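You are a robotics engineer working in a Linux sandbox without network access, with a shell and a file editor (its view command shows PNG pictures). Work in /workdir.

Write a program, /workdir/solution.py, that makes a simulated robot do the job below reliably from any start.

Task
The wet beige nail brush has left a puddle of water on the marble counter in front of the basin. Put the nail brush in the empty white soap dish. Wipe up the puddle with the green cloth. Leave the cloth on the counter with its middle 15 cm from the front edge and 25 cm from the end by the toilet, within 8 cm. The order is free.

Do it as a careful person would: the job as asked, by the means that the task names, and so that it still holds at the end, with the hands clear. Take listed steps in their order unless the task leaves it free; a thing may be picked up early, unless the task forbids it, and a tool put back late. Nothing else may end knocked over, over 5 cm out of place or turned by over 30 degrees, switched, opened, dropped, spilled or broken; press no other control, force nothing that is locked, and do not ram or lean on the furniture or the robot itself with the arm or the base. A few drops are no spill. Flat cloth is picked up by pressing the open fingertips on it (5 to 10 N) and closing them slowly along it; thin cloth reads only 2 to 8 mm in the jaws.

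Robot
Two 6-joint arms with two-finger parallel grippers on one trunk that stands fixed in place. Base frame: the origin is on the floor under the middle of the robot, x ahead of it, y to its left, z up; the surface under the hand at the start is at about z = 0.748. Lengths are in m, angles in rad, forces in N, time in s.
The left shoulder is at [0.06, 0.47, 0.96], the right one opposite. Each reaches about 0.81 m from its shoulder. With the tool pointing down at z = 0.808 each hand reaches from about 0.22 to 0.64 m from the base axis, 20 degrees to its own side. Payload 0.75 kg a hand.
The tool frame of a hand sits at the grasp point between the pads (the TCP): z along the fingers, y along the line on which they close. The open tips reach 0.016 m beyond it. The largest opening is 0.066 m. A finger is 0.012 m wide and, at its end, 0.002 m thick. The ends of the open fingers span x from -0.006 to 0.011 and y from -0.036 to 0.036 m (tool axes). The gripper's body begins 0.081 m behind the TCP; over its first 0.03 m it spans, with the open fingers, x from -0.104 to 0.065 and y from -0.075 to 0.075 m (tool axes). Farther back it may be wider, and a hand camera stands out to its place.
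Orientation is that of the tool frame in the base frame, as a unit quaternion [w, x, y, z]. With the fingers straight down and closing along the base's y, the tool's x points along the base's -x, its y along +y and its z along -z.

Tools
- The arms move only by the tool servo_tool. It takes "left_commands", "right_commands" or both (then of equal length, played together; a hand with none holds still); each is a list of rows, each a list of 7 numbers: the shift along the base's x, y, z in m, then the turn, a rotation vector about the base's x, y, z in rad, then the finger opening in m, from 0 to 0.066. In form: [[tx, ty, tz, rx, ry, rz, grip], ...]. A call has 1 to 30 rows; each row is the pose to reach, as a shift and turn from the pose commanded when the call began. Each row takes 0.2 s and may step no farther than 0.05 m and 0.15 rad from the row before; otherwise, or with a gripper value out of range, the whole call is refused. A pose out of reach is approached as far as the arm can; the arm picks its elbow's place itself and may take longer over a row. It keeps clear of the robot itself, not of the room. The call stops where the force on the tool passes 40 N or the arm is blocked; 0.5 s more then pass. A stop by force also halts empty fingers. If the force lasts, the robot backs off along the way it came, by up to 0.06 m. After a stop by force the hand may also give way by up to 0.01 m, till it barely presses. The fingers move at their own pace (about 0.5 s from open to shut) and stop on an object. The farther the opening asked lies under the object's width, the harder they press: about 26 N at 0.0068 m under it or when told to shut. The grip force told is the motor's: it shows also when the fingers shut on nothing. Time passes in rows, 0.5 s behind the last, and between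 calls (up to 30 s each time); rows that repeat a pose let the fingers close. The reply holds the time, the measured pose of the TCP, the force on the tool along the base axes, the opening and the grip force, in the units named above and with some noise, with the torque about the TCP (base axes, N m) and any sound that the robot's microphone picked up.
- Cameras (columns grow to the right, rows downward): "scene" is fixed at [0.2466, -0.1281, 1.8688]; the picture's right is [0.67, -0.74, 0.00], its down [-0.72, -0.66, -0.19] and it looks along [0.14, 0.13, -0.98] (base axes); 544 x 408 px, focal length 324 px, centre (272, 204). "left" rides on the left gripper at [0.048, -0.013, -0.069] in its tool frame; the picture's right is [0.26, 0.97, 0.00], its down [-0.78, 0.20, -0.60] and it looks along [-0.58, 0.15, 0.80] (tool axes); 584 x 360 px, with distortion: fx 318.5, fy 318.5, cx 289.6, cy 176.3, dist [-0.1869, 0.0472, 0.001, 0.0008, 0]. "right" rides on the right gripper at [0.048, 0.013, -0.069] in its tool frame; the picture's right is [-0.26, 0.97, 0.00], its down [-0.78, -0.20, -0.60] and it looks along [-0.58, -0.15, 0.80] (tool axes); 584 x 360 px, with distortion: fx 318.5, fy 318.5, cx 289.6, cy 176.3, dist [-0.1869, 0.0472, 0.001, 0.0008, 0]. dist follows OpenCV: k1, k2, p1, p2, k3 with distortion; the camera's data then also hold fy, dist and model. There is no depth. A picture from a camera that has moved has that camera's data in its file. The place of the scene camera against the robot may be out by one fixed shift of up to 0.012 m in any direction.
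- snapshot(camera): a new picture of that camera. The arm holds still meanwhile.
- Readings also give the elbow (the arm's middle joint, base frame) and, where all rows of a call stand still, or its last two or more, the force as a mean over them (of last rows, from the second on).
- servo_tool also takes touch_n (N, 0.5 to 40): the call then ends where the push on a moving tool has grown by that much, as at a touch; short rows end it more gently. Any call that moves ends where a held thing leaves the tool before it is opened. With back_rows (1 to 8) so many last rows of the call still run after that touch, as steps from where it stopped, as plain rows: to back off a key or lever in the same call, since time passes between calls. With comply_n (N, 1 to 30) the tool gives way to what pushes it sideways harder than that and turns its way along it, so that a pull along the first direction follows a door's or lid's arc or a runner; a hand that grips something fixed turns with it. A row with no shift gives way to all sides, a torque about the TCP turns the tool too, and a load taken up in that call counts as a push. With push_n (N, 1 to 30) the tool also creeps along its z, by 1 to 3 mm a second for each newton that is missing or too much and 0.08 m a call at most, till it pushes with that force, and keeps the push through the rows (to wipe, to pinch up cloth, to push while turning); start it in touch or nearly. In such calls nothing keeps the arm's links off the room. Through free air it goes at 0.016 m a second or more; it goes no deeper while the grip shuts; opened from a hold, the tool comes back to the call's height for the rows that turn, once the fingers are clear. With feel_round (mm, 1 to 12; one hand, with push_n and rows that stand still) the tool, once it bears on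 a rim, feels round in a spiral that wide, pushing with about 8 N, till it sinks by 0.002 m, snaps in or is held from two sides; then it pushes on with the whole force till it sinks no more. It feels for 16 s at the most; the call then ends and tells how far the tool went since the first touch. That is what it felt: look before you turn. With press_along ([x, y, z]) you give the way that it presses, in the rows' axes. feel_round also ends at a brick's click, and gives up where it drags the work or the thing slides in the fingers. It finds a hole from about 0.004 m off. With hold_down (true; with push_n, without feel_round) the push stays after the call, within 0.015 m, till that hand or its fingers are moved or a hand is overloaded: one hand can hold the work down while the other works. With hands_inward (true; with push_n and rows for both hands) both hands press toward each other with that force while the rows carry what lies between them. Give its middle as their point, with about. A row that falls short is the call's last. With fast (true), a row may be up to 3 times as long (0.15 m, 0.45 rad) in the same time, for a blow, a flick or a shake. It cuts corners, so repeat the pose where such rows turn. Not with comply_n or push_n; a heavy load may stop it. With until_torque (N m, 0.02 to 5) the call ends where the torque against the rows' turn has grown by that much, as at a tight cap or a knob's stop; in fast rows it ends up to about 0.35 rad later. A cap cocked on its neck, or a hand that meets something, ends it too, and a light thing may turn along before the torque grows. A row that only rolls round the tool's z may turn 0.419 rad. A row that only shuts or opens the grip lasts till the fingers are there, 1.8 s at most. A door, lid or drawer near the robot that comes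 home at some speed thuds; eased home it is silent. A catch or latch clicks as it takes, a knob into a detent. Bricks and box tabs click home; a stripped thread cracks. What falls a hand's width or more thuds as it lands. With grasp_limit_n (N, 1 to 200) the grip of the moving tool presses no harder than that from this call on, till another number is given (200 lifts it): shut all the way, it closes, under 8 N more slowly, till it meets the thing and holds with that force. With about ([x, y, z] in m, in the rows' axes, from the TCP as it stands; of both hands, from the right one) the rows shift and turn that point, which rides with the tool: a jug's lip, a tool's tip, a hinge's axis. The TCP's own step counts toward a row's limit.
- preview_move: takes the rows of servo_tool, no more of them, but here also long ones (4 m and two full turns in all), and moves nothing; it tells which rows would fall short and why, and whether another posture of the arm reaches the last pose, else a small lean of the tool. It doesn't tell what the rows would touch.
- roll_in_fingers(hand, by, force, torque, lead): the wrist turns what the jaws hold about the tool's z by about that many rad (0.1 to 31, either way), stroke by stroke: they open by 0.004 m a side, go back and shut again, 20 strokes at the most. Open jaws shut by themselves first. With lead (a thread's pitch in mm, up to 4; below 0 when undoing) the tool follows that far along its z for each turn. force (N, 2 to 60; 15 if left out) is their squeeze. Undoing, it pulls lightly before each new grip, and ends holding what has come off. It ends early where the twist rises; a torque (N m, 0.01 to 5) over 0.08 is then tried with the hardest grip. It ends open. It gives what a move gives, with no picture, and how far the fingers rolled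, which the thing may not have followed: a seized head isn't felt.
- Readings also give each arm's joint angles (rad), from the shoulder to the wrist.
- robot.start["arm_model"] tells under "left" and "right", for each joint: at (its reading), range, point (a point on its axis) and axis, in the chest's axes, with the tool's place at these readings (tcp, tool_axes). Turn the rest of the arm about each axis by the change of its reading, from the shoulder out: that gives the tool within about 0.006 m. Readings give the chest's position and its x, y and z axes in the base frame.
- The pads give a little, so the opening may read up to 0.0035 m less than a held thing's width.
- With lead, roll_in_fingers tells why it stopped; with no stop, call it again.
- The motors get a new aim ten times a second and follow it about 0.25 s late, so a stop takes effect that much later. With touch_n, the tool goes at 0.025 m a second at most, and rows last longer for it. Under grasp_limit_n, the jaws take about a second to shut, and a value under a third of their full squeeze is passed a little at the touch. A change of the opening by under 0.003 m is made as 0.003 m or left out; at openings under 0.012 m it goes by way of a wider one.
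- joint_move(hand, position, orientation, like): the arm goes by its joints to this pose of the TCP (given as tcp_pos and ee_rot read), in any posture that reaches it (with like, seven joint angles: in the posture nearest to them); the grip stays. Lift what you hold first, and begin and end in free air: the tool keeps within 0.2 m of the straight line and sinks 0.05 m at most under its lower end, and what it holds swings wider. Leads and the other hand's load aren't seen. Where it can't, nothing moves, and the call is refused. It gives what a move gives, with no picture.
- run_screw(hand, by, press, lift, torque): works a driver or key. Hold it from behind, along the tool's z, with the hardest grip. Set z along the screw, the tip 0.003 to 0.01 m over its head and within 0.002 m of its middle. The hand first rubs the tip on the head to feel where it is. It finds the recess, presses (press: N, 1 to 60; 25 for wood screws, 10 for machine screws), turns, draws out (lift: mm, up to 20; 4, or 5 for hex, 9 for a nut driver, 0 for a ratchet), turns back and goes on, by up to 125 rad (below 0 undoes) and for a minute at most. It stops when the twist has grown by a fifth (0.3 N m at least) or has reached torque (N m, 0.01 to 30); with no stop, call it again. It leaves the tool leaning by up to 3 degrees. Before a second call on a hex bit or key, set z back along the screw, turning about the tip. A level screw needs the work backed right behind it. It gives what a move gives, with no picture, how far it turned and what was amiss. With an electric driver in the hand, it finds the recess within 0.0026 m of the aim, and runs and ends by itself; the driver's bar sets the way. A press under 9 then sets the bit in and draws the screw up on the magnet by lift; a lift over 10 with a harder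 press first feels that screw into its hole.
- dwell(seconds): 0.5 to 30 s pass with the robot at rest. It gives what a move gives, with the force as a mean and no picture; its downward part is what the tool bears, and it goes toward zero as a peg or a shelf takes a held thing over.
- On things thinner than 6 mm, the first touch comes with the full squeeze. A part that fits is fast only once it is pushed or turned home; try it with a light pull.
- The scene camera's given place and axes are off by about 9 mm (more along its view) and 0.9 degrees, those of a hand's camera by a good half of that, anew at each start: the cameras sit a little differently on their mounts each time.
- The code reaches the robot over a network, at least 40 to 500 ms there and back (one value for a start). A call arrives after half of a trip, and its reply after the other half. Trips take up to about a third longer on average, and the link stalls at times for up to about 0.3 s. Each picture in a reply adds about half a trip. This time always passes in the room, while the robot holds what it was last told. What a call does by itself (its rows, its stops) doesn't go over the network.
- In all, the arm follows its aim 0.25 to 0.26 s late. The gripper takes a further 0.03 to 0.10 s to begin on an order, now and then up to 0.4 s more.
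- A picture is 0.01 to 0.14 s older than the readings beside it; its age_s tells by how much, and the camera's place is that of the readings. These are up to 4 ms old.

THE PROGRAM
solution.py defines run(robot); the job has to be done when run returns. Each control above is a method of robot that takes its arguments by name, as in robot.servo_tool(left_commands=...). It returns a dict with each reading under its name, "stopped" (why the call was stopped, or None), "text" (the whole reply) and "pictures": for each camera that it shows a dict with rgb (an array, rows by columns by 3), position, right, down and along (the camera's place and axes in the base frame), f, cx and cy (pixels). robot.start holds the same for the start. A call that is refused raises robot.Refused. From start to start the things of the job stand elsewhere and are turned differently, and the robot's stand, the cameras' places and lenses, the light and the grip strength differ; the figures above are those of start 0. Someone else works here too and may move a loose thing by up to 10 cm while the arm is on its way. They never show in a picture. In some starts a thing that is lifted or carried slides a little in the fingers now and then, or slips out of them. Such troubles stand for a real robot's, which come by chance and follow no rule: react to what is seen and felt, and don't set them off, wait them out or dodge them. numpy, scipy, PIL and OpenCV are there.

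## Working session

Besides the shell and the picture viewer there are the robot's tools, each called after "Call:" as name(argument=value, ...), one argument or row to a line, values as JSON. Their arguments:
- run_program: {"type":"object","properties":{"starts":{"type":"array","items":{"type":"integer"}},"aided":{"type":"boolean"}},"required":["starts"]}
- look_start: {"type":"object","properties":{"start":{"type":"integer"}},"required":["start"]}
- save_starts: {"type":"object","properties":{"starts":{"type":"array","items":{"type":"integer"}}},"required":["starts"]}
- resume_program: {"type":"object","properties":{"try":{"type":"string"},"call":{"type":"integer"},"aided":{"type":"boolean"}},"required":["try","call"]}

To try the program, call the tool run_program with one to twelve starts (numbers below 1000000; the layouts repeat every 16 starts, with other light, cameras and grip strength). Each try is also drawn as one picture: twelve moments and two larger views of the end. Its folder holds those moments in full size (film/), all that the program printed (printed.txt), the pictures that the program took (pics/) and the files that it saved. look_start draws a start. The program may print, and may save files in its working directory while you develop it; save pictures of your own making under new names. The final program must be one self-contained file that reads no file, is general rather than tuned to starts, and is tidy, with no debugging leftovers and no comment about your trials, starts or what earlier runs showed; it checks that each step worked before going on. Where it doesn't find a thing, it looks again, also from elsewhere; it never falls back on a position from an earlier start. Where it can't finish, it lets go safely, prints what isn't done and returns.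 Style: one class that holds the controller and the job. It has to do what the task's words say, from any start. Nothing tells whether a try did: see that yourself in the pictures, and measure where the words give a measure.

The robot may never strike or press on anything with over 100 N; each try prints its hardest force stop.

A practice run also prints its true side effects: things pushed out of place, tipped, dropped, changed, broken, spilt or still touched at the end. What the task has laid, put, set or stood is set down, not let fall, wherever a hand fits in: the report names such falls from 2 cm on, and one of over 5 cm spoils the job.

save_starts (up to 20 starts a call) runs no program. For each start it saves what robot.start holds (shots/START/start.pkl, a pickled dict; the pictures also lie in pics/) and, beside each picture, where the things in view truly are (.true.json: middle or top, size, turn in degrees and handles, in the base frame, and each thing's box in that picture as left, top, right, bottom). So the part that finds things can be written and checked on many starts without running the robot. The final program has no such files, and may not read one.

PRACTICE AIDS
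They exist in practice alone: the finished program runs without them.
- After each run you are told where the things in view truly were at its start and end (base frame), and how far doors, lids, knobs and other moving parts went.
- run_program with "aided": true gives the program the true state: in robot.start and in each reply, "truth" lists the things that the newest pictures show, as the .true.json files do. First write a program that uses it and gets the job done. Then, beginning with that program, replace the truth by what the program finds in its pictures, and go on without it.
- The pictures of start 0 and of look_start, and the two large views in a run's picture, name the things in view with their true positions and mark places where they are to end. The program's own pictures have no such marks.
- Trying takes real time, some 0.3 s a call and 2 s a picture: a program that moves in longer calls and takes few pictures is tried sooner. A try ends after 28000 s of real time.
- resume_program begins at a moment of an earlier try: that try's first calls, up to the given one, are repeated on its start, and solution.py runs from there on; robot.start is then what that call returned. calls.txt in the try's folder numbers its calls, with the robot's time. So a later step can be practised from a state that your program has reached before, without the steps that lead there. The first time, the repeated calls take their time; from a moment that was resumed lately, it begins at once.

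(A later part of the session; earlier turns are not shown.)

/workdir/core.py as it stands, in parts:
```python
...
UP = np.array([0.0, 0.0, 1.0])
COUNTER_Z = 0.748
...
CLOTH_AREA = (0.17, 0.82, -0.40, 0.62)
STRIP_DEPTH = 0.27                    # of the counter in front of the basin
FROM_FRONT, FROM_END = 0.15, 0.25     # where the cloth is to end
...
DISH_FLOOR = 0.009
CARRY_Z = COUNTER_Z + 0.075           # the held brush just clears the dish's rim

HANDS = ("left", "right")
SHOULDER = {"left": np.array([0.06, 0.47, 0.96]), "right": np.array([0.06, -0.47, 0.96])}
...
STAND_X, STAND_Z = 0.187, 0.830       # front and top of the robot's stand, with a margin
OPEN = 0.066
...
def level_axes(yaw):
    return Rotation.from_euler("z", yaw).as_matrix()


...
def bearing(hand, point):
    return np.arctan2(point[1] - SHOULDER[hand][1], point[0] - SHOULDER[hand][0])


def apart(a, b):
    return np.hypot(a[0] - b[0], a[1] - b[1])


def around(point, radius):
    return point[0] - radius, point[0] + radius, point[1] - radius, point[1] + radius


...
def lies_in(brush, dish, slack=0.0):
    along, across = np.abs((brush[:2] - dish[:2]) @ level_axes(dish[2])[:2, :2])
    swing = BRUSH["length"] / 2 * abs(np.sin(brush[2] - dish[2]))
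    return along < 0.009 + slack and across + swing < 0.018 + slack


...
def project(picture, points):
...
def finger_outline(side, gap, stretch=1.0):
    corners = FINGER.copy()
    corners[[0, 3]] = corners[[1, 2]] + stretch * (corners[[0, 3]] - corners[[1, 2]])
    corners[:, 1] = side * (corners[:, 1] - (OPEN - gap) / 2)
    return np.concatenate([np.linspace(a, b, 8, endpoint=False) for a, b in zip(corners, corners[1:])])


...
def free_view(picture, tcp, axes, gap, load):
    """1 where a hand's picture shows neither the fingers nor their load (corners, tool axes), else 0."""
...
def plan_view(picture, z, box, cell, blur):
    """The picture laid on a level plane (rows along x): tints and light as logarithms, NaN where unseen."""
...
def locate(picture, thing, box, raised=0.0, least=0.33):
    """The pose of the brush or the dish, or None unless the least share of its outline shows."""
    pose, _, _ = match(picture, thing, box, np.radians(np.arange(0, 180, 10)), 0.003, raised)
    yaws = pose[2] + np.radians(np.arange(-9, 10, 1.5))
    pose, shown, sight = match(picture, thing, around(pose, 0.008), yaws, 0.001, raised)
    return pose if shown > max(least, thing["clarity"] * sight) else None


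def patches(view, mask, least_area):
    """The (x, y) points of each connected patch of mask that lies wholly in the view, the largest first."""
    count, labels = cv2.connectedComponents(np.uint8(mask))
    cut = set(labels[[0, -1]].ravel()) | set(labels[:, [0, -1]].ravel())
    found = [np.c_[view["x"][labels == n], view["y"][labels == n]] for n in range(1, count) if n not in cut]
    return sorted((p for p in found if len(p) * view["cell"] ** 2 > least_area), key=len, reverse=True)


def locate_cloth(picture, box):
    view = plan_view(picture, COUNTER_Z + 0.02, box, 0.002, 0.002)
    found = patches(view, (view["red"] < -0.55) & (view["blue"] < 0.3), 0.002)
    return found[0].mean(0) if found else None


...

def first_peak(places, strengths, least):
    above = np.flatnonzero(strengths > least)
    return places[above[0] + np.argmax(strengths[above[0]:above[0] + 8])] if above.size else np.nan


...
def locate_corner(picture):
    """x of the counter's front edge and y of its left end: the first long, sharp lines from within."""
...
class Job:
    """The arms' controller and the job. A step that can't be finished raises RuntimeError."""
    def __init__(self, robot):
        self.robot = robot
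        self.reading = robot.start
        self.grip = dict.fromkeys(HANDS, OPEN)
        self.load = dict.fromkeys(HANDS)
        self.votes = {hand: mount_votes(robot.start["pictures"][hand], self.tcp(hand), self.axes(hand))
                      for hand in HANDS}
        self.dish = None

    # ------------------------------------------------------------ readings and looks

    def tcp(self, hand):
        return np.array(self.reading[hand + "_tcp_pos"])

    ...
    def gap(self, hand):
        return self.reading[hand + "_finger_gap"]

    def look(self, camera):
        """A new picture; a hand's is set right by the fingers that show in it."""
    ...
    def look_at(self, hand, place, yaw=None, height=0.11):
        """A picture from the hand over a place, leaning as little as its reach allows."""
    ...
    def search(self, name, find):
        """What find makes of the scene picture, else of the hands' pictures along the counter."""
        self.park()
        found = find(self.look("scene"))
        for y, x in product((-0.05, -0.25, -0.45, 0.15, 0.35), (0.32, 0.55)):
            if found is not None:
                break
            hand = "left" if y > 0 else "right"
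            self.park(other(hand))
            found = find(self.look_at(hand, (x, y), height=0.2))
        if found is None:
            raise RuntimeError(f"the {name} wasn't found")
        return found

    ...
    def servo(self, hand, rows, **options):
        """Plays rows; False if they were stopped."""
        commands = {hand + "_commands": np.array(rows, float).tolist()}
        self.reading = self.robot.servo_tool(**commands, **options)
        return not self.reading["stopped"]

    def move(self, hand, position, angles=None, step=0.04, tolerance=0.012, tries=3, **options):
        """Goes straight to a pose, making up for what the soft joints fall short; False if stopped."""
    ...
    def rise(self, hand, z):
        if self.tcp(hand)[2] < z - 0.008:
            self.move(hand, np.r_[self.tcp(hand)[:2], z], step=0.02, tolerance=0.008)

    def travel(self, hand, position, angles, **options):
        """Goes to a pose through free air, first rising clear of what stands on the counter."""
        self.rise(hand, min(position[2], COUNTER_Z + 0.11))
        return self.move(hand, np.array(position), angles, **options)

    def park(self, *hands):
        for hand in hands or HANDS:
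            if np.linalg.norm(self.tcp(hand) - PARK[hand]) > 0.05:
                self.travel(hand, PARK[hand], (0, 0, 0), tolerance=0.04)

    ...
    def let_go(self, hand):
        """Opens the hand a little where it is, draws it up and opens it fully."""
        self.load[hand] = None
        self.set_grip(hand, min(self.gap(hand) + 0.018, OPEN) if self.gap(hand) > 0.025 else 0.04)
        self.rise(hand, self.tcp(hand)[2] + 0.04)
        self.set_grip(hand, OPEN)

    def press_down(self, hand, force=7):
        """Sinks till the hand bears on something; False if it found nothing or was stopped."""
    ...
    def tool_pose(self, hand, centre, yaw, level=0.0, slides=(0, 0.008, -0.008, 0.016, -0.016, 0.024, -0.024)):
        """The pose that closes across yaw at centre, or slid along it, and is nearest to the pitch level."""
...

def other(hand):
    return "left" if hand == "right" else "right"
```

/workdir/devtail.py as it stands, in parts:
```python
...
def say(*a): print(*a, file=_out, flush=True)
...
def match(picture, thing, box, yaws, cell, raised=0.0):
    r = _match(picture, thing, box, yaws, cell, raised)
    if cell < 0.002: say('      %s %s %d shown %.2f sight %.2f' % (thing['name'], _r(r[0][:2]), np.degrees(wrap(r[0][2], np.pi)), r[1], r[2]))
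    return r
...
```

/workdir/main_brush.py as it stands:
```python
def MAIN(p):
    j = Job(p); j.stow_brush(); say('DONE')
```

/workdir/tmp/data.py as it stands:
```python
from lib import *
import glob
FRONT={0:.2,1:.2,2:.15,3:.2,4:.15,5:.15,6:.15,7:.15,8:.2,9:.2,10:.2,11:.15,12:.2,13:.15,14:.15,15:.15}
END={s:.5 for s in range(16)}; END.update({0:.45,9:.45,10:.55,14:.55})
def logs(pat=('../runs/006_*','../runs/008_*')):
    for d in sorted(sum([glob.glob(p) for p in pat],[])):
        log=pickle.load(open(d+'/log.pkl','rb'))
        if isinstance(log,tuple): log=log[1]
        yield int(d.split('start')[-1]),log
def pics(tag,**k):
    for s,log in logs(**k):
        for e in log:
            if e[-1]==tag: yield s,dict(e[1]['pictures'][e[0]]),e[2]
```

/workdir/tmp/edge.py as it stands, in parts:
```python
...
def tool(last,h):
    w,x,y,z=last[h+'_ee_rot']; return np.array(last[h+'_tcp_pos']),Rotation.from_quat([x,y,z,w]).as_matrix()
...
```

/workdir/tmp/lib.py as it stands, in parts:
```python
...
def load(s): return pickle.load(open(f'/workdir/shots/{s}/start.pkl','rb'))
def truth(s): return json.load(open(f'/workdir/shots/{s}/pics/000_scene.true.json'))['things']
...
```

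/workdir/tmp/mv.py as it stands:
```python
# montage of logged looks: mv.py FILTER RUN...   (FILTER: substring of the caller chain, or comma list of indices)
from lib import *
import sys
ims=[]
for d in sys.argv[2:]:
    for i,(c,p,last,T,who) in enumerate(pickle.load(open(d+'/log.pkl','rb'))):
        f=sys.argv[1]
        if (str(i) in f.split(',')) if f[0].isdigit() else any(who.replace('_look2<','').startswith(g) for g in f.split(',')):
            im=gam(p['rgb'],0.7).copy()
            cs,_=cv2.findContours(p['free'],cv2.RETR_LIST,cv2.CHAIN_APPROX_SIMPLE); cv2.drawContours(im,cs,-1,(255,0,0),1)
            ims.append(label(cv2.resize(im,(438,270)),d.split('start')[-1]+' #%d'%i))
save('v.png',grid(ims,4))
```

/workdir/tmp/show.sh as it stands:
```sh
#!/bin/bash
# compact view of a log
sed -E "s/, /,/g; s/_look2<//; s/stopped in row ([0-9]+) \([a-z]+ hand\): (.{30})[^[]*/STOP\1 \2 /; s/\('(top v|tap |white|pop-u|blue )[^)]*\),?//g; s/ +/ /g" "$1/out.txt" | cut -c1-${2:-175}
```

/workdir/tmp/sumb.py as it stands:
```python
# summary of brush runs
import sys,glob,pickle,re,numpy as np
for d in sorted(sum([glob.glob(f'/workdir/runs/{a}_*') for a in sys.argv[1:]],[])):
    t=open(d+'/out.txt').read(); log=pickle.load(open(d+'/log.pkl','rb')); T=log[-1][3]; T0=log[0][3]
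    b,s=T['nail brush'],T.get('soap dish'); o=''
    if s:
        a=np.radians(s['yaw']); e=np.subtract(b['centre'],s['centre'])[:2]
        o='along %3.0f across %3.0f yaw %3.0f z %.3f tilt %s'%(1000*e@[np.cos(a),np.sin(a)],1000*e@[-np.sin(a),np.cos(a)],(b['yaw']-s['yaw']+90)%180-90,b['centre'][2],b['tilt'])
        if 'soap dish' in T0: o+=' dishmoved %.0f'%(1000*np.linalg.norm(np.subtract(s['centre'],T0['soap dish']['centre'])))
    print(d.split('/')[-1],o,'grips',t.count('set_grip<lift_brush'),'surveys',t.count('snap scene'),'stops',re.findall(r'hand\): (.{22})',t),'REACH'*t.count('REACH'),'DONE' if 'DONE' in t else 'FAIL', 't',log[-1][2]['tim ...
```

```bash
cd /workdir; sed -i "s/thing\['name'\]/'brush' if thing is BRUSH else 'dish'/" devtail.py; sed -i "s/'DONE' if 'DONE' in t else/'DONE' if t.strip().endswith('DONE') else/" tmp/sumb.py; python - <<'E'
s=open('core.py').read()
def rep(a,b):
    global s
    assert s.count(a)==1,(s.count(a),a)
    s=s.replace(a,b)
a=s.index("def locate_cloth"); b=s.index("def first_peak")
s=s[:a]+'''def is_cloth(view):
    return (view["red"] < -0.55) & (view["blue"] < 0.3)


def locate_cloth(picture, box):
    view = plan_view(picture, COUNTER_Z + 0.02, box, 0.002, 0.002)
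    found = patches(view, is_cloth(view), 0.002)
    return found[0].mean(0) if found else None


def wetness(view, dish):
    """How much bluer each cell is than the dry marble is there in that light; NaN on other things."""
    covered = is_cloth(view) | ~view["seen"]
    if dish is not None:
        covered |= apart((view["x"], view["y"]), dish) < 0.085
    covered = cv2.dilate(np.uint8(covered), np.ones((13, 13))) > 0
    tint, light = np.where(covered, np.nan, view["blue"] - 1.5 * view["red"]), view["light"]
    if covered.mean() > 0.9:
        return tint * np.nan
    x, y = view["x"] - view["x"].mean(), view["y"] - view["y"].mean()
    terms = np.stack([np.ones_like(x), x, y, x * x, x * y, y * y, light, light * x, light * y], -1)
    dry = ~covered
    for _ in range(4):
        rest = tint - terms @ np.linalg.lstsq(terms[dry], tint[dry], rcond=None)[0]
        dry = np.abs(rest) < 3.7 * np.median(np.abs(rest[dry])) + 0.005
    return rest


def locate_puddle(picture, box, dish):
    view = plan_view(picture, COUNTER_Z, box, 0.002, 0.004)
    found = patches(view, wetness(view, dish) > 0.09, 0.001)
    return found[0] if found else None


def locate_drops(picture, box, dish):
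    view = plan_view(picture, COUNTER_Z, box, 0.001, 0.002)
    found = patches(view, wetness(view, dish) > 0.08, 0.00004)
    return np.concatenate(found) if found else None


'''+s[b:]
rep('''        self.dish = None
''','''        self.dish = None
        self.corner = None
''')
rep('''            self.park(other(hand))
''','''            self.park("right" if y > 0 else "left")
''')
a=s.index("\n\ndef other(")
s=s[:a]+'''
    # ------------------------------------------------------------ the cloth and the puddle

    def holds_cloth(self):
        return self.grip["left"] == 0 and self.gap("left") > 0.0015

    def find_cloth(self):
        return self.search("green cloth", lambda picture: locate_cloth(picture, CLOTH_AREA))

    def measure_counter(self):
        """Finds the corner by the toilet as the median of what at least three views show."""
        self.park()
        corners = [locate_corner(self.look("scene"))]
        for place, yaw in ((0.35, 0.43), 2.0), ((0.32, 0.42), 2.4), ((0.33, 0.48), 2.2), ((0.33, 0.38), 2.2):
            corners.append(locate_corner(self.look_at("left", place, yaw, height=0.18)))
            if np.isfinite(corners).sum(0).min() >= 3:
                break
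        if np.isnan(corners).all(0).any():
            raise RuntimeError("the counter's edges weren't found")
        self.corner = np.nanmedian(corners, axis=0)

    def pinch(self, cloth):
        """Presses the open fingertips on the cloth and closes them along it; False if that caught too little."""
        point = np.r_[cloth, COUNTER_Z + 0.02]
        pose = self.tool_pose("left", point, bearing("left", point), slides=(0, -0.012, -0.024))
        if pose is None:
            raise RuntimeError("the green cloth is out of reach")
        self.travel("left", pose[0] + 0.055 * UP, pose[1], tolerance=0.008)
        under = plan_view(self.look("left"), point[2], around(self.tcp("left"), 0.02), 0.002, 0.002)
        if is_cloth(under).sum() < 0.6 * under["seen"].sum():
            return False
        self.press_down("left", 8)
        self.grip["left"] = 0.0
        openings = np.r_[np.linspace(OPEN, 0, 13)[1:], 0, 0, 0]
        self.servo("left", [[0, 0, 0, 0, 0, 0, opening] for opening in openings], push_n=8, press_along=[0, 0, -1])
        return self.gap("left") > 0.003

    def take_cloth(self):
        for _ in range(5):
            self.let_go("left")
            cloth = self.find_cloth()
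            cloth = locate_cloth(self.look_at("left", cloth, height=0.16), around(cloth, 0.2))
            if cloth is not None and self.pinch(cloth):
                self.rise("left", CLOTH_CARRY_Z)
                if self.holds_cloth():
                    return
        raise RuntimeError("the green cloth couldn't be picked up")

    def rub(self, places):
        """Draws the pressed cloth through places, first bringing it down at the first; False if it is lost."""
        if self.tcp("left")[2] > COUNTER_Z + 0.075:
            for z in CLOTH_CARRY_Z, COUNTER_Z + 0.065:
                if self.holds_cloth():
                    self.move("left", np.r_[places[0], z], (0, 0, 0), step=0.025)
            if self.holds_cloth():
                self.press_down("left")
        for place in places:
            shift = place - self.tcp("left")[:2]
            count = min(int(np.linalg.norm(shift) / 0.015) + 1, 30)
            if self.holds_cloth() and count > 1:
                rows = [[*shift * i / count, 0, 0, 0, 0, 0] for i in range(1, count + 1)]
                self.servo("left", rows, push_n=5, press_along=[0, 0, -1])
        return self.holds_cloth()

    def strokes(self, water):
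        """To and fro along the counter in lanes over the water, short of the dish, and then aside."""
        low, high = water.min(0), water.max(0)
        middle, half = (low[0] + high[0]) / 2, max((high[0] - low[0]) / 2 - 0.01, 0.012)
        left, right = high[1] + 0.055, low[1] - 0.055
        if self.dish is not None and abs(self.dish[0] - middle) < 0.17:
            right = max(right, self.dish[1] + 0.15)
        near, far = max(middle - half, STAND_X + 0.08), middle + half
        return np.array([(middle, left), (middle, right), (far, right), (far, left), (near, left), (near, right),
                         (middle, right), (middle, max(left, self.corner[1] - 0.15))])

    def wipe_up(self):
        front, end = self.corner
        strip = (front + 0.04, front + STRIP_DEPTH, -0.3, end - 0.03)
        water = puddle = self.search("puddle", lambda picture: locate_puddle(picture, strip, self.dish))
        for _ in range(5):
            if not self.holds_cloth():
                self.take_cloth()
            self.park("right")
            if self.rub(self.strokes(water)):
                picture = self.look_at("right", puddle.mean(0), height=0.15)
                water = locate_drops(picture, around(puddle.mean(0), 0.1), self.dish)
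                if water is None:
                    return
        raise RuntimeError("some water is left")

    def leave_cloth(self):
        goal = self.corner + [FROM_FRONT, -FROM_END]
        self.park("right")
        for attempt in range(4):
            if self.holds_cloth():
                self.rub([goal])
            self.let_go("left")
            off = apart(self.find_cloth(), goal)
            if off < (0.045 if attempt < 3 else 0.065):
                return
            if attempt < 3:
                self.take_cloth()
        raise RuntimeError(f"the cloth lies {off:.2f} m from its place")

    # ------------------------------------------------------------ the job

    def put_down_all(self):
        for hand in HANDS:
            if self.grip[hand] == 0 and self.gap(hand) > 0.0015:
                self.press_down(hand)
            self.let_go(hand)

    def attempt(self, step, aim):
        """Runs a step; where it fails, says what isn't done and why."""
        try:
            step()
            return True
        except (RuntimeError, self.robot.Refused) as trouble:
            print(f"Not done: {aim} ({trouble}).")
            return False

    def run(self):
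        if not self.attempt(self.stow_brush, "the nail brush in the soap dish"):
            self.put_down_all()
        if self.attempt(self.measure_counter, "the puddle wiped up and the cloth laid at its place"):
            self.attempt(self.wipe_up, "the puddle wiped up")
            self.attempt(self.leave_cloth, "the cloth laid at its place")
        self.put_down_all()
        self.park()


def run(robot):
    Job(robot).run()
'''
rep('''        self.load[hand] = None
''','''        if self.grip[hand] == OPEN:
            return
        self.load[hand] = None
''')
rep('''HANDS = (''','''CLOTH_CARRY_Z = COUNTER_Z + 0.135     # the hanging cloth clears the tray's rim

HANDS = (''')
s=s.replace("dish's rim\n\nCLOTH_CARRY_Z","dish's rim\nCLOTH_CARRY_Z")
open('core.py','w').write(s)
E
cat > main_all.py <<'E'
def MAIN(p):
    j = Job(p); j.run(); say('corner', j.corner); say('DONE')
E
cat > tmp/fake.py <<'E'
"""Crude stand-in for the robot: ideal arms, flat drawn scene. For smoke tests of the program's logic."""
import numpy as np, cv2, pickle, sys
from scipy.spatial.transform import Rotation as Rot
sys.path.insert(0,'/workdir')
import core
class Fake:
    class Refused(Exception): pass
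    def __init__(s,layout=1,events=(),brush=None,dish=None):
        from lib import truth
        from data import FRONT,END
        st=pickle.load(open(f'/workdir/shots/{layout}/start.pkl','rb')); T={t['name']:t for t in truth(layout)}
        g=lambda t:np.array([*t.get('centre',t.get('top'))[:2],np.radians(t['yaw'])])
        s.brush=g(T['nail brush']) if brush is None else np.array(brush,float); s.dish=g(T['soap dish']) if dish is None else np.array(dish,float); s.cloth=np.array(T['green cloth']['centre'][:2]); s.f,s.e=FRONT[layout],END[layout]
        s.water=np.array([s.f+.166,s.e-.328])+np.random.default_rng(0).uniform(-.028,.028,(150,2))
        s.p={h:np.array(st[h+'_tcp_pos']) for h in core.HANDS}; s.R={h:Rot.from_quat(np.roll(st[h+'_ee_rot'],-1)) for h in core.HANDS}
        s.gap=dict.fromkeys(core.HANDS,.066); s.held=dict.fromkeys(core.HANDS); s.t=0; s.n=0; s.events=list(events); s.cam=st['pictures']; s.bz=0.778; s.hide=set()
        s.mount={h:{k:s.R[h].inv().apply(s.cam[h][k]-(s.p[h] if k=='position' else 0)) for k in('position','right','down','along')} for h in core.HANDS}
        s.start=dict(s.read(),pictures={c:s.draw(c) for c in('scene','left','right')})
    def read(s,stopped=None):
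        r=dict(time=s.t,stopped=stopped,text='',pictures={})
        for h in core.HANDS: r.update({h+'_tcp_pos':s.p[h].tolist(),h+'_ee_rot':np.roll(s.R[h].as_quat(),1).tolist(),h+'_ft_force':[0,0,0],h+'_finger_gap':s.gap[h]})
        return r
    def draw(s,c):
        p=dict(s.cam[c])
        if c!='scene': p.update({k:s.R[c].apply(v)+(s.p[c] if k=='position' else 0) for k,v in s.mount[c].items()})
        H,W=p['rgb'].shape[:2]; u,v=np.meshgrid((np.arange(W)-p['cx'])/p['f'],(np.arange(H)-p['cy'])/p['f']); x,y=u.copy(),v.copy()
        if 'dist' in p:
            for _ in range(8): r2=x*x+y*y; g=1+p['dist'][0]*r2+p['dist'][1]*r2*r2; x,y=u/g,v/g
        ray=p['along']+x[...,None]*p['right']+y[...,None]*p['down']
        def on(z):
            k=(z-p['position'][2])/np.minimum(ray[...,2],-1e-3); return p['position'][:2]+k[...,None]*ray[...,:2]
        def rr(z,pose,l,w,c):
            q=np.abs((on(z)-pose[:2])@core.level_axes(pose[2])[:2,:2])-[l/2-c,w/2-c]; return np.linalg.norm(np.maximum(q,0),axis=-1)<c
        q=on(.748); im=np.zeros((H,W,3),np.float32)+(120,110,100); im[(q[...,0]>s.f)&(q[...,1]<s.e)]=(150,130,90); im[q[...,0]<0.15]=(40,40,45)
        if 'puddle' not in s.hide or c!='scene':
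            wet=np.zeros((H,W),bool)
            near=np.linalg.norm(q-[s.f+.166,s.e-.328],axis=-1)<0.07
            if len(s.water) and near.any(): wet[near]=np.linalg.norm(q[near][:,None]-s.water,axis=-1).min(1)<0.007
            im[wet]=(132,121,98)
        if 'dish' not in s.hide or c!='scene': im[rr(.77,s.dish,.125,.09,.024)]=(130,122,112)
        if 'cloth' not in s.hide or c!='scene': im[rr(.768 if s.held['left']!='cloth' else max(.768,s.p['left'][2]-.03),np.r_[s.cloth,0],.1,.13,.01)]=(20,80,35)
        if 'brush' not in s.hide or c!='scene': im[rr(s.bz,s.brush,.095,.036,.012)]=(140,98,62)
        if c!='scene':
            for side in(-1,1):
                e=core.project(p,s.p[c]+s.R[c].apply(core.finger_outline(side,s.gap[c],2.2))); far=p['cx']+side*900
                cv2.fillPoly(im,[np.int32([[far,e[0,1]],*e,[e[-1,0],900],[far,900]])],(25,25,28))
        p['rgb']=np.uint8(np.clip(im+np.random.normal(0,1.5,im.shape),0,255)); return p
    def snapshot(s,camera): s.n+=1; return dict(pictures={camera:s.draw(camera)},stopped=None,text='')
    def floor(s): return .778+(.009 if core.apart(s.brush,s.dish)<.03 else .024 if core.apart(s.brush,s.dish)<.06 else 0)
    def yaw(s,h): return Rot.from_matrix(s.R[h].as_matrix()*[-1,1,-1]).as_euler('ZYX')[0]
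    def drop(s,h): 
        if s.held[h]=='brush': s.bz=s.floor()
        s.held[h]=None
    def servo_tool(s,left_commands=None,right_commands=None,push_n=None,press_along=None,touch_n=None):
        h='left' if left_commands else 'right'; rows=np.array(left_commands or right_commands); s.n+=1
        assert 1<=len(rows)<=30 and rows.shape[1]==7 and np.isfinite(rows).all() and rows[:,6].min()>=0 and rows[:,6].max()<=.066
        p0,R0=s.p[h].copy(),s.R[h]; prev=np.zeros(7); sink=0; s.t+=.2*len(rows)+.5
        for r in rows:
            assert np.linalg.norm(r[:3]-prev[:3])<=.05 and (Rot.from_rotvec(r[3:6])*Rot.from_rotvec(prev[3:6]).inv()).magnitude()<=.15; prev=r
            if push_n: sink+=.004
            s.p[h]=p0+r[:3]-[0,0,sink]; s.R[h]=Rot.from_rotvec(r[3:6])*R0
            low=.764
            if s.held[h]=='brush':
                s.brush=np.r_[s.p[h][:2]+core.level_axes(s.yaw(h))[:2,0]*s.off[0],s.yaw(h)]; low=s.floor()-s.off[1]
            elif h=='left' and (s.held[h]=='cloth' or core.apart(s.p[h],s.cloth)<.06): low=.78
            s.p[h][2]=max(s.p[h][2],low)
            if s.held[h]=='brush': s.bz=s.p[h][2]+s.off[1]
            if s.held[h]=='cloth':
                s.cloth=s.p[h][:2].copy()
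                if s.p[h][2]<.79: s.water=s.water[np.linalg.norm(s.water-s.cloth,axis=1)>.03]
            if s.held[h] and r[6]>s.gap[h]: s.drop(h)
            if not s.held[h]:
                s.gap[h]=r[6]; d=(s.brush[:2]-s.p[h][:2])@core.level_axes(s.yaw(h))[:2,:2]
                if r[6]<.035 and abs(d[0])<.04 and abs(d[1])<.016 and s.p[h][2]<s.bz+.012: s.held[h]='brush'; s.gap[h]=.035; s.off=(d[0],s.bz-s.p[h][2])
                elif r[6]<.014 and core.apart(s.p[h],s.cloth)<.05 and s.p[h][2]<.785: s.held[h]='cloth'; s.gap[h]=.014
            for ev in list(s.events):
                if ev[0](s,h):
                    s.events.remove(ev)
                    if ev[1]=='slip': s.drop(h); s.gap[h]=0; return s.read('the held thing left the tool')
                    ev[1](s)
        return s.read()
    def verdict(s): return dict(inside=bool(core.lies_in(s.brush,s.dish)),water=len(s.water),cloth=round(float(core.apart(s.cloth,(s.f+.15,s.e-.25))),3),held=[v for v in s.held.values() if v],calls=s.n,left=len(s.events))
E
cat core.py devtail.py main_all.py > tmp/soltest.py; cd tmp; time python - <<'E'
import fake,soltest
f=fake.Fake(1); soltest.run(f); print(f.verdict())
E
tail -n 5 out.txt
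```

```text
Not done: the puddle wiped up (the puddle wasn't found).
{'inside': True, 'water': 150, 'cloth': 0.0, 'held': [], 'calls': 94, 'left': 0}
 93 116.0 l n8  d[-0.05, 0.27, 0.142] -> [0.3, 0.52, 1.0] [0, 0, 0] F[0.0, 0.0, 0.0] gap 0.0660    [move<travel<park] 0s
 94 snap scene #31 [_look2<search<find_cloth] []
      locate_cloth -> [0.35, 0.25]
corner [0.2 0.5]
DONE
real	0m5.652s
user	0m5.978s
sys	0m0.490s
```

```bash
cd /workdir; python - <<'E'
s=open('core.py').read()
a='''    for _ in range(4):
        rest = tint - terms @ np.linalg.lstsq(terms[dry], tint[dry], rcond=None)[0]
'''
b='''    for used in terms[..., :6], terms, terms, terms:
        rest = tint - used @ np.linalg.lstsq(used[dry], tint[dry], rcond=None)[0]
'''
assert a in s; open('core.py','w').write(s.replace(a,b))
E
cat core.py devtail.py main_all.py > tmp/soltest.py; cd tmp; python - <<'E'
import fake,soltest
f=fake.Fake(1); soltest.run(f); print(f.verdict())
E
cat > tv2.py <<'E'
import sys; sys.path.insert(0,'..')
from data import *
import core
from edge import tool
np.set_printoptions(precision=3,suppress=True)
cor={s:(p,l) for s,p,l in pics('corner')}
for s,p,last in pics('survey'):
    f,e=FRONT[s%16],END[s%16]; p['free']=np.ones(p['rgb'].shape[:2],np.float32)
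    d=core.locate(p,core.DISH,core.WORK_AREA); w=core.locate_puddle(p,(f+0.04,f+0.29,-0.3,e-0.03),d)
    q,l=cor[s]; q['free']=core.free_view(q,*tool(l,'left'),0.066,None)
    print(s,'scene',np.array(core.locate_corner(p))-[f,e],'hand',np.array(core.locate_corner(q))-[f,e],'puddle',w.mean(0)-[f,e],np.ptp(w,axis=0),'cloth',core.locate_cloth(p,core.CLOTH_AREA)-[f+.488,e-.128])
E
python tv2.py
```

```text
{'inside': True, 'water': 0, 'cloth': 0.0, 'held': [], 'calls': 82, 'left': 0}
16 scene [-0.01  -0.006] hand [ 0.006 -0.002] puddle [ 0.186 -0.328] [0.056 0.074] cloth [ 0.008 -0.004]
18 scene [0.038 0.006] hand [-0.004 -0.018] puddle [ 0.177 -0.329] [0.056 0.072] cloth [0.01  0.001]
21 scene [ 0.024 -0.008] hand [0.01  0.014] puddle [ 0.175 -0.33 ] [0.052 0.076] cloth [ 0.007 -0.007]
27 scene [0.042 0.018] hand [0.026 0.004] puddle [ 0.183 -0.32 ] [0.052 0.076] cloth [0.015 0.018]
29 scene [-0.002 -0.004] hand [ 0.018 -0.006] puddle [ 0.164 -0.341] [0.056 0.08 ] cloth [ 0.001 -0.006]
32 scene [-0.022  0.008] hand [ 0.01  -0.008] puddle [ 0.182 -0.326] [0.058 0.08 ] cloth [0.013 0.014]
40 scene [-0.032  0.008] hand [-0.004  0.008] puddle [ 0.16  -0.325] [0.06 0.07] cloth [-0.012  0.004]
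41 scene [-0.026  0.   ] hand [ 0.006 -0.002] puddle [ 0.178 -0.329] [0.06  0.074] cloth [ 0.007 -0.   ]
43 scene [ 0.034 -0.01 ] hand [0.024 0.002] puddle [ 0.174 -0.346] [0.054 0.074] cloth [ 0.008 -0.011]
45 scene [0.028 0.006] hand [  nan 0.008] puddle [ 0.165 -0.326] [0.066 0.076] cloth [-0.008  0.009]
46 scene [0.004 0.022] hand [0.    0.004] puddle [ 0.163 -0.317] [0.058 0.08 ] cloth [0.004 0.019]
```

```bash
cd /workdir; cat core.py devtail.py main_brush.py > solution.py
```

```text
(no output)
```

Call:
run_program(
  starts=[32,48,49,50,51,52,53,54],
  aided=true,
)

```text
start 32: the program ran to its end; ended at 90 s after 67 calls; force stops 0; side effects: none; picture: runs/012_start32/film.png
truly, at the start (base frame, m): nail brush middle [0.248, -0.259, 0.765], turned -167.0 degrees; soap dish top [0.382, -0.428, 0.758], turned -174.0 degrees; green cloth middle [0.688, 0.322, 0.76], its own corners [[0.697, 0.41, 0.752], [0.746, 0.367, 0.754], [0.712, 0.417, 0.752], [0.668, 0.351, 0.757]], 21% lying open; counter front strip top [0.335, -0.25, 0.748], turned -90.0 degrees; soap dish middle [0.382, -0.428, 0.76], turned -174.0 degrees
truly, at the end (base frame, m): nail brush middle [0.387, -0.43, 0.774], turned -176.0 degrees; soap dish top [0.382, -0.428, 0.758], turned -174.0 degrees; green cloth middle [0.688, 0.322, 0.76], its own corners [[0.697, 0.41, 0.752], [0.746, 0.367, 0.754], [0.712, 0.417, 0.752], [0.668, 0.351, 0.757]], 21% lying open; counter front strip top [0.335, -0.25, 0.748], turned -90.0 degrees; soap dish middle [0.382, -0.428, 0.76], turned -174.0 degrees; top vanity drawer middle [0.497, -0.633, 0.653], slid to 0.0 (shut 0.0, open 0.575)
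truly, parts that move: top vanity drawer slides from 0 (shut) to 575 (open) mm: 0 at the start, 0 to 0 on the way, 0 at the end

start 48: the program ran to its end; ended at 50 s after 39 calls; force stops 0; side effects: none; picture: runs/012_start48/film.png
truly, at the start (base frame, m): nail brush middle [0.248, -0.259, 0.765], turned -167.0 degrees; soap dish top [0.382, -0.428, 0.758], turned -174.0 degrees; green cloth middle [0.688, 0.322, 0.76], its own corners [[0.697, 0.41, 0.752], [0.746, 0.367, 0.754], [0.712, 0.417, 0.752], [0.668, 0.351, 0.757]], 21% lying open; counter front strip top [0.335, -0.25, 0.748], turned -90.0 degrees; soap dish middle [0.382, -0.428, 0.76], turned -174.0 degrees
truly, at the end (base frame, m): nail brush middle [0.389, -0.432, 0.774], turned -175.0 degrees; soap dish top [0.382, -0.428, 0.758], turned -174.0 degrees; green cloth middle [0.688, 0.322, 0.76], its own corners [[0.697, 0.41, 0.752], [0.746, 0.367, 0.754], [0.712, 0.417, 0.752], [0.668, 0.351, 0.757]], 21% lying open; counter front strip top [0.335, -0.25, 0.748], turned -90.0 degrees; soap dish middle [0.382, -0.428, 0.76], turned -174.0 degrees

start 49: the program ran to its end; ended at 36 s after 30 calls; force stops 0; side effects: none; picture: runs/012_start49/film.png
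truly, at the start (base frame, m): nail brush middle [0.346, -0.138, 0.765], turned -53.0 degrees; soap dish top [0.473, -0.387, 0.758], turned -145.0 degrees; green cloth middle [0.688, 0.372, 0.76], its own corners [[0.697, 0.46, 0.752], [0.746, 0.417, 0.754], [0.712, 0.467, 0.752], [0.668, 0.401, 0.757]], 21% lying open; counter front strip top [0.335, -0.2, 0.748], turned -90.0 degrees; soap dish middle [0.473, -0.387, 0.76], turned -145.0 degrees
truly, at the end (base frame, m): nail brush middle [0.481, -0.394, 0.774], turned 34.0 degrees; soap dish top [0.473, -0.387, 0.758], turned -145.0 degrees; green cloth middle [0.688, 0.372, 0.76], its own corners [[0.697, 0.46, 0.752], [0.746, 0.417, 0.754], [0.712, 0.467, 0.752], [0.668, 0.401, 0.757]], 21% lying open; counter front strip top [0.335, -0.2, 0.748], turned -90.0 degrees; soap dish middle [0.473, -0.387, 0.76], turned -145.0 degrees; blue cloth middle [0.609, -0.734, 0.749], its own corners [[0.462, -0.879, 0.749], [0.743, -0.881, 0.749], [0.751, -0.598, 0.749], [0.469, -0.595, 0.749]], 100% lying open; sponge middle [0.798, -0.637, 0.764]; towel ring middle [0.156, 0.385, 0.604], turned to 0.0 degrees (shut 0.0, open 100.0)
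truly, parts that move: towel ring turns from 0 (shut) to 100 (open) degrees: 0 at the start, 0 to 0 on the way, 0 at the end

start 50: the program ran to its end; ended at 38 s after 31 calls; force stops 0; side effects: none; picture: runs/012_start50/film.png
truly, at the start (base frame, m): nail brush middle [0.341, 0.023, 0.765], turned 164.0 degrees; soap dish top [0.385, -0.219, 0.758], turned 85.0 degrees; green cloth middle [0.638, 0.372, 0.76], its own corners [[0.647, 0.46, 0.752], [0.696, 0.417, 0.754], [0.662, 0.467, 0.752], [0.618, 0.401, 0.757]], 21% lying open; counter front strip top [0.285, -0.2, 0.748], turned -90.0 degrees; soap dish middle [0.385, -0.219, 0.76], turned 85.0 degrees; white tray middle [0.73, 0.4, 0.756], turned -88.0 degrees; tap lever middle [0.798, 0.197, 0.844], turned to -0.0 degrees (shut 0.0, open 40.0); tap temperature dial middle [0.817, 0.196, 0.836], turned to 0.0 degrees (shut 0.0, open 90.0)
truly, at the end (base frame, m): nail brush middle [0.387, -0.212, 0.774], turned -97.0 degrees; soap dish top [0.385, -0.219, 0.758], turned 85.0 degrees; green cloth middle [0.638, 0.372, 0.76], its own corners [[0.647, 0.46, 0.752], [0.696, 0.417, 0.754], [0.662, 0.467, 0.752], [0.618, 0.401, 0.757]], 21% lying open; counter front strip top [0.285, -0.2, 0.748], turned -90.0 degrees; soap dish middle [0.385, -0.219, 0.76], turned 85.0 degrees
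truly, parts that move: tap lever turns from 0 (shut) to 40 (open) degrees: -0 at the start, -0 to -0 on the way, -0 at the end; tap temperature dial turns from 0 (shut) to 90 (open) degrees: 0 at the start, 0 to 0 on the way, 0 at the end; pop-up drain stopper slides from 0 (shut) to 10 (open) mm: -0 at the start, -0 to -0 on the way, -0 at the end

start 51: the program ran to its end; ended at 48 s after 31 calls; force stops 0; side effects: none; picture: runs/012_start51/film.png
truly, at the start (base frame, m): nail brush middle [0.364, 0.041, 0.765], turned -26.0 degrees; soap dish top [0.394, -0.239, 0.758], turned -96.0 degrees; green cloth middle [0.688, 0.372, 0.76], its own corners [[0.697, 0.46, 0.752], [0.746, 0.417, 0.754], [0.712, 0.467, 0.752], [0.668, 0.401, 0.757]], 21% lying open; counter front strip top [0.335, -0.2, 0.748], turned -90.0 degrees; soap dish middle [0.394, -0.239, 0.76], turned -96.0 degrees; towel ring middle [0.156, 0.385, 0.604], turned to 0.0 degrees (shut 0.0, open 100.0)
truly, at the end (base frame, m): nail brush middle [0.396, -0.229, 0.774], turned 84.0 degrees; soap dish top [0.395, -0.24, 0.758], turned -97.0 degrees; green cloth middle [0.688, 0.372, 0.76], its own corners [[0.697, 0.46, 0.752], [0.746, 0.417, 0.754], [0.712, 0.467, 0.752], [0.668, 0.401, 0.757]], 21% lying open; counter front strip top [0.335, -0.2, 0.748], turned -90.0 degrees; soap dish middle [0.395, -0.24, 0.76], turned -97.0 degrees; towel ring middle [0.156, 0.385, 0.604], turned to 0.0 degrees (shut 0.0, open 100.0)
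truly, parts that move: towel ring turns from 0 (shut) to 100 (open) degrees: 0 at the start, 0 to 0 on the way, 0 at the end; pop-up drain stopper slides from 0 (shut) to 10 (open) mm: -0 at the start, -0 to -0 on the way, -0 at the end

start 52: the program ran to its end; ended at 53 s after 39 calls; force stops 0; side effects: none; picture: runs/012_start52/film.png
truly, at the start (base frame, m): nail brush middle [0.34, -0.067, 0.765], turned 111.0 degrees; soap dish top [0.391, -0.265, 0.758], turned 115.0 degrees; green cloth middle [0.638, 0.372, 0.76], its own corners [[0.647, 0.46, 0.752], [0.696, 0.417, 0.754], [0.662, 0.467, 0.752], [0.618, 0.401, 0.757]], 21% lying open; counter front strip top [0.285, -0.2, 0.748], turned -90.0 degrees; soap dish middle [0.391, -0.265, 0.76], turned 115.0 degrees
truly, at the end (base frame, m): nail brush middle [0.389, -0.257, 0.774], turned 112.0 degrees; soap dish top [0.391, -0.265, 0.758], turned 115.0 degrees; green cloth middle [0.638, 0.372, 0.76], its own corners [[0.647, 0.46, 0.752], [0.696, 0.417, 0.754], [0.662, 0.467, 0.752], [0.618, 0.401, 0.757]], 21% lying open; counter front strip top [0.285, -0.2, 0.748], turned -90.0 degrees; soap dish middle [0.391, -0.265, 0.76], turned 115.0 degrees
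truly, parts that move: pop-up drain stopper slides from 0 (shut) to 10 (open) mm: -0 at the start, -0 to -0 on the way, -0 at the end

start 53: the program ran to its end; ended at 40 s after 30 calls; force stops 0; side effects: none; picture: runs/012_start53/film.png
truly, at the start (base frame, m): nail brush middle [0.344, -0.006, 0.765], turned -170.0 degrees; soap dish top [0.408, -0.257, 0.758], turned -155.0 degrees; green cloth middle [0.638, 0.372, 0.76], its own corners [[0.647, 0.46, 0.752], [0.696, 0.417, 0.754], [0.662, 0.467, 0.752], [0.618, 0.401, 0.757]], 21% lying open; counter front strip top [0.285, -0.2, 0.748], turned -90.0 degrees; soap dish middle [0.408, -0.257, 0.76], turned -155.0 degrees; white tray middle [0.73, 0.4, 0.756], turned -88.0 degrees; tap lever middle [0.798, 0.197, 0.844], turned to -0.0 degrees (shut 0.0, open 40.0); tap temperature dial middle [0.817, 0.196, 0.836], turned to 0.0 degrees (shut 0.0, open 90.0)
truly, at the end (base frame, m): nail brush middle [0.412, -0.256, 0.774], turned -158.0 degrees; soap dish top [0.408, -0.257, 0.758], turned -155.0 degrees; green cloth middle [0.638, 0.372, 0.76], its own corners [[0.647, 0.46, 0.752], [0.696, 0.417, 0.754], [0.662, 0.467, 0.752], [0.618, 0.401, 0.757]], 21% lying open; counter front strip top [0.285, -0.2, 0.748], turned -90.0 degrees; soap dish middle [0.408, -0.257, 0.76], turned -155.0 degrees
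truly, parts that move: tap lever turns from 0 (shut) to 40 (open) degrees: -0 at the start, -0 to -0 on the way, -0 at the end; tap temperature dial turns from 0 (shut) to 90 (open) degrees: 0 at the start, 0 to 0 on the way, 0 at the end; pop-up drain stopper slides from 0 (shut) to 10 (open) mm: -0 at the start, -0 to -0 on the way, -0 at the end; soap pump bottle pump slides from 0 (shut) to 13 (open) mm: -0 at the start, -0 to -0 on the way, -0 at the end

start 54: the program ran to its end; ended at 45 s after 32 calls; force stops 0; side effects: none; picture: runs/012_start54/film.png
truly, at the start (base frame, m): nail brush middle [0.268, 0.01, 0.765], turned 42.0 degrees; soap dish top [0.42, -0.214, 0.758], turned -43.0 degrees; green cloth middle [0.638, 0.372, 0.76], its own corners [[0.647, 0.46, 0.752], [0.696, 0.417, 0.754], [0.662, 0.467, 0.752], [0.618, 0.401, 0.757]], 21% lying open; counter front strip top [0.285, -0.2, 0.748], turned -90.0 degrees; soap dish middle [0.42, -0.214, 0.76], turned -43.0 degrees
truly, at the end (base frame, m): nail brush middle [0.422, -0.232, 0.781], turned -52.0 degrees; soap dish top [0.417, -0.217, 0.758], turned -43.0 degrees; green cloth middle [0.638, 0.372, 0.76], its own corners [[0.647, 0.46, 0.752], [0.696, 0.417, 0.754], [0.662, 0.467, 0.752], [0.618, 0.401, 0.757]], 21% lying open; counter front strip top [0.285, -0.2, 0.748], turned -90.0 degrees; soap dish middle [0.417, -0.217, 0.76], turned -43.0 degrees
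truly, parts that move: pop-up drain stopper slides from 0 (shut) to 10 (open) mm: -0 at the start, -0 to -0 on the way, -0 at the end
```

```bash
cd /workdir; python tmp/sumb.py 012
```

```text
012_start32 along  -5 across   3 yaw  -2 z 0.774 tilt 0 dishmoved 0 grips 2 surveys 5 stops []  DONE t 89.6
012_start48 along  -7 across   5 yaw  -1 z 0.774 tilt 0 dishmoved 0 grips 1 surveys 2 stops []  DONE t 49.1
012_start49 along  -3 across  10 yaw  -1 z 0.774 tilt 0 dishmoved 0 grips 1 surveys 2 stops []  DONE t 36.3
012_start50 along   7 across  -1 yaw  -2 z 0.774 tilt 0 dishmoved 0 grips 1 surveys 2 stops []  DONE t 38.3
012_start51 along -11 across  -0 yaw   1 z 0.774 tilt 0 dishmoved 1 grips 1 surveys 2 stops ['the force on the tool ']  DONE t 47.4
012_start52 along   8 across  -2 yaw  -3 z 0.774 tilt 0 dishmoved 0 grips 1 surveys 2 stops []  DONE t 52.0
012_start53 along  -4 across   1 yaw  -3 z 0.774 tilt 0 dishmoved 0 grips 1 surveys 2 stops []  DONE t 39.8
012_start54 along  14 across  -8 yaw  -9 z 0.781 tilt 13 dishmoved 4 grips 1 surveys 2 stops []  DONE t 44.1
```

```bash
cd /workdir/tmp; ./show.sh ../runs/012_start54 | sed -E "s/\('green[^)]*\),?//" | tail -n +8 | cut -c1-150; python mv.py dish_from,look_at ../runs/012_*
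```

```text
 6 snap right #2 [take_brush<stow_brush] [('nail ',[0.268,0.01,0.765],42.0,0),('soap ',[0.42,-0.214,0.76],-43.0,0)]
 brush [0.271,-0.005] 47 shown 0.85 sight 1.00
 7 13.7 r n4 d[0.015,0.033,-0.066] -> [0.2701,-0.0059,0.8156] [47,0,0] F[-7.0,-14.0,4.0] gap 0.0659 [move<travel<take_brush] 1s
 8 snap right #3 [take_brush<stow_brush] [('nail ',[0.268,0.01,0.765],42.0,0),('soap ',[0.42,-0.214,0.76],-43.0,0)]
 brush [0.272,0.0] 47 shown 0.85 sight 1.00
 9 16.4 r n5 d[0.0,0.0,-0.038] -> [0.2721,-0.0016,0.7814] [47,0,0] F[0.0,2.0,4.0] gap 0.0659 [move<take_brush<stow_brush] 2s
 10 17.4 r n1 d[-0.002,-0.004,-0.003] -> [0.2708,-0.0044,0.7779] [47,0,0] F[1.0,2.0,4.0] gap 0.0659 [move<take_brush<stow_brush] 1s
 11 snap right #4 [take_brush<stow_brush] [('nail ',[0.268,0.01,0.765],42.0,0),('soap ',[0.42,-0.214,0.76],-43.0,0)]
 brush [0.27,0.002] 47 shown 0.84 sight 1.00
 12 19.4 r n1 d[0.0,0.0,0.0] -> [0.27,-0.0062,0.7759] [47,0,0] F[-1.0,-1.0,6.0] gap 0.0351 inhand [10.0,7.0,-11.0] tilt 0 [set_grip<lift_brush<take_br
 13 20.8 r n3 d[0.0,0.0,0.047] -> [0.2667,-0.0145,0.7983] [47,-2,-1] F[1.0,0.0,-8.0] gap 0.0351 inhand [9.0,7.0,-11.0] tilt 2 [move<rise<lift_brush] 1
 14 21.9 r n2 d[0.003,0.008,0.025] -> [0.2708,-0.0058,0.8222] [47,0,0] F[2.0,5.0,-8.0] gap 0.0351 inhand [10.0,8.0,-10.0] tilt 1 [move<rise<lift_brush
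 15 snap right #5 [side_view<put_in_dish] [('nail ',[0.272,0.007,0.812],45.0,1),('soap ',[0.42,-0.214,0.76],-43.0,0)]
 16 25.4 r n12 d[0.224,-0.15,-0.007] -> [0.4935,-0.1474,0.8378] [-44,3,0] F[-17.0,-14.0,0.0] gap 0.0351 inhand [5.0,1.0,-10.0] tilt 2 [move<carry<put_
 17 26.3 r n1 d[0.001,-0.008,-0.015] -> [0.4989,-0.1551,0.8274] [-44,0,0] F[2.0,1.0,5.0] gap 0.0351 inhand [5.0,1.0,-10.0] tilt 1 [move<carry<put_in_d
 18 snap right #6 [dish_from_beside<put_in_dish] [('nail ',[0.503,-0.158,0.817],-47.0,1),('soap ',[0.42,-0.214,0.76],-43.0,0),]
 dish [0.418,-0.23] -48 shown 0.36 sight 0.47
 19 28.4 r n5 d[-0.079,-0.076,0.001] -> [0.4151,-0.2331,0.8098] [-47,0,-2] F[13.0,10.0,-7.0] gap 0.0351 inhand [5.0,1.0,-10.0] tilt 3 [move<carry<hove
 20 29.3 r n1 d[0.004,0.002,0.013] -> [0.4188,-0.2324,0.8231] [-49,0,0] F[14.0,9.0,-5.0] gap 0.0351 inhand [5.0,1.0,-10.0] tilt 1 [move<carry<hover] 1
 21 30.4 r n2 d[0.001,0.001,-0.016] -> [0.4227,-0.2296,0.821] [-48,0,1] F[6.0,2.0,2.0] gap 0.0351 inhand [5.0,2.0,-9.0] tilt 2 [move<hover<put_in_dish
 22 31.6 r n2 d[-0.003,-0.001,-0.014] -> [0.419,-0.2311,0.8092] [-48,0,0] F[-7.0,-6.0,2.0] gap 0.0351 inhand [5.0,2.0,-10.0] tilt 1 [move<hover<put_in
 23 snap right #7 [put_in_dish<stow_brush] [('nail ',[0.424,-0.234,0.799],-51.0,1),('soap ',[0.42,-0.214,0.76],-43.0,0),]
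 dish [0.421,-0.227] -44 shown 0.15 sight 0.17
 24 34.6 r n10 d[0.0,0.0,0.0] -> [0.4212,-0.2279,0.7894] [-48,0,1] F[-0.0,2.0,8.0] gap 0.0351 inhand [6.0,2.0,-7.0] tilt 11 [press_down<put_in_dish<st
 25 37.4 r n10 d[0.0,0.0,0.0] -> [0.4214,-0.2275,0.7877] [-48,0,1] F[-1.0,0.0,11.0] gap 0.0351 inhand [6.0,1.0,-7.0] tilt 13 [press_down<put_in_dish<s
 26 38.3 r n1 d[0.0,0.0,0.0] -> [0.4205,-0.2283,0.7841] [-48,0,0] F[2.0,3.0,6.0] gap 0.0529 [set_grip<let_go<put_in_dish] 1s
 27 39.6 r n3 d[0.0,0.0,0.04] -> [0.4141,-0.2334,0.8045] [-48,0,-1] F[-0.0,1.0,-10.0] gap 0.0529 [move<rise<let_go] 1s
 28 40.7 r n2 d[0.006,0.005,0.02] -> [0.4211,-0.2286,0.8239] [-48,0,0] F[4.0,2.0,-7.0] gap 0.0529 [move<rise<let_go] 1s
 29 41.9 r n1 d[0.0,0.0,0.0] -> [0.4216,-0.2285,0.8259] [-48,0,0] F[1.0,0.0,-8.0] gap 0.0659 [set_grip<let_go<put_in_dish] 1s
 30 43.0 r n2 d[0.0,0.0,0.032] -> [0.4216,-0.2285,0.8559] [-48,0,0] F[0.0,0.0,-9.0] gap 0.0659 [move<rise<travel] 1s
 31 44.1 r n2 d[-0.018,0.043,0.032] -> [0.4065,-0.1862,0.8877] [-44,0,0] F[1.0,0.0,-9.0] gap 0.0659 [move<travel<look_at] 1s
 32 snap right #8 [look_at<settle_brush] [('nail ',[0.422,-0.232,0.781],-52.0,13),('soap ',[0.417,-0.217,0.76],-43.0,0)]
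 dish [0.419,-0.229] -40 shown 0.85 sight 1.00
 brush [0.423,-0.238] -49 shown 0.75 sight 1.00
 lies_in -> 1.0
DONE
```

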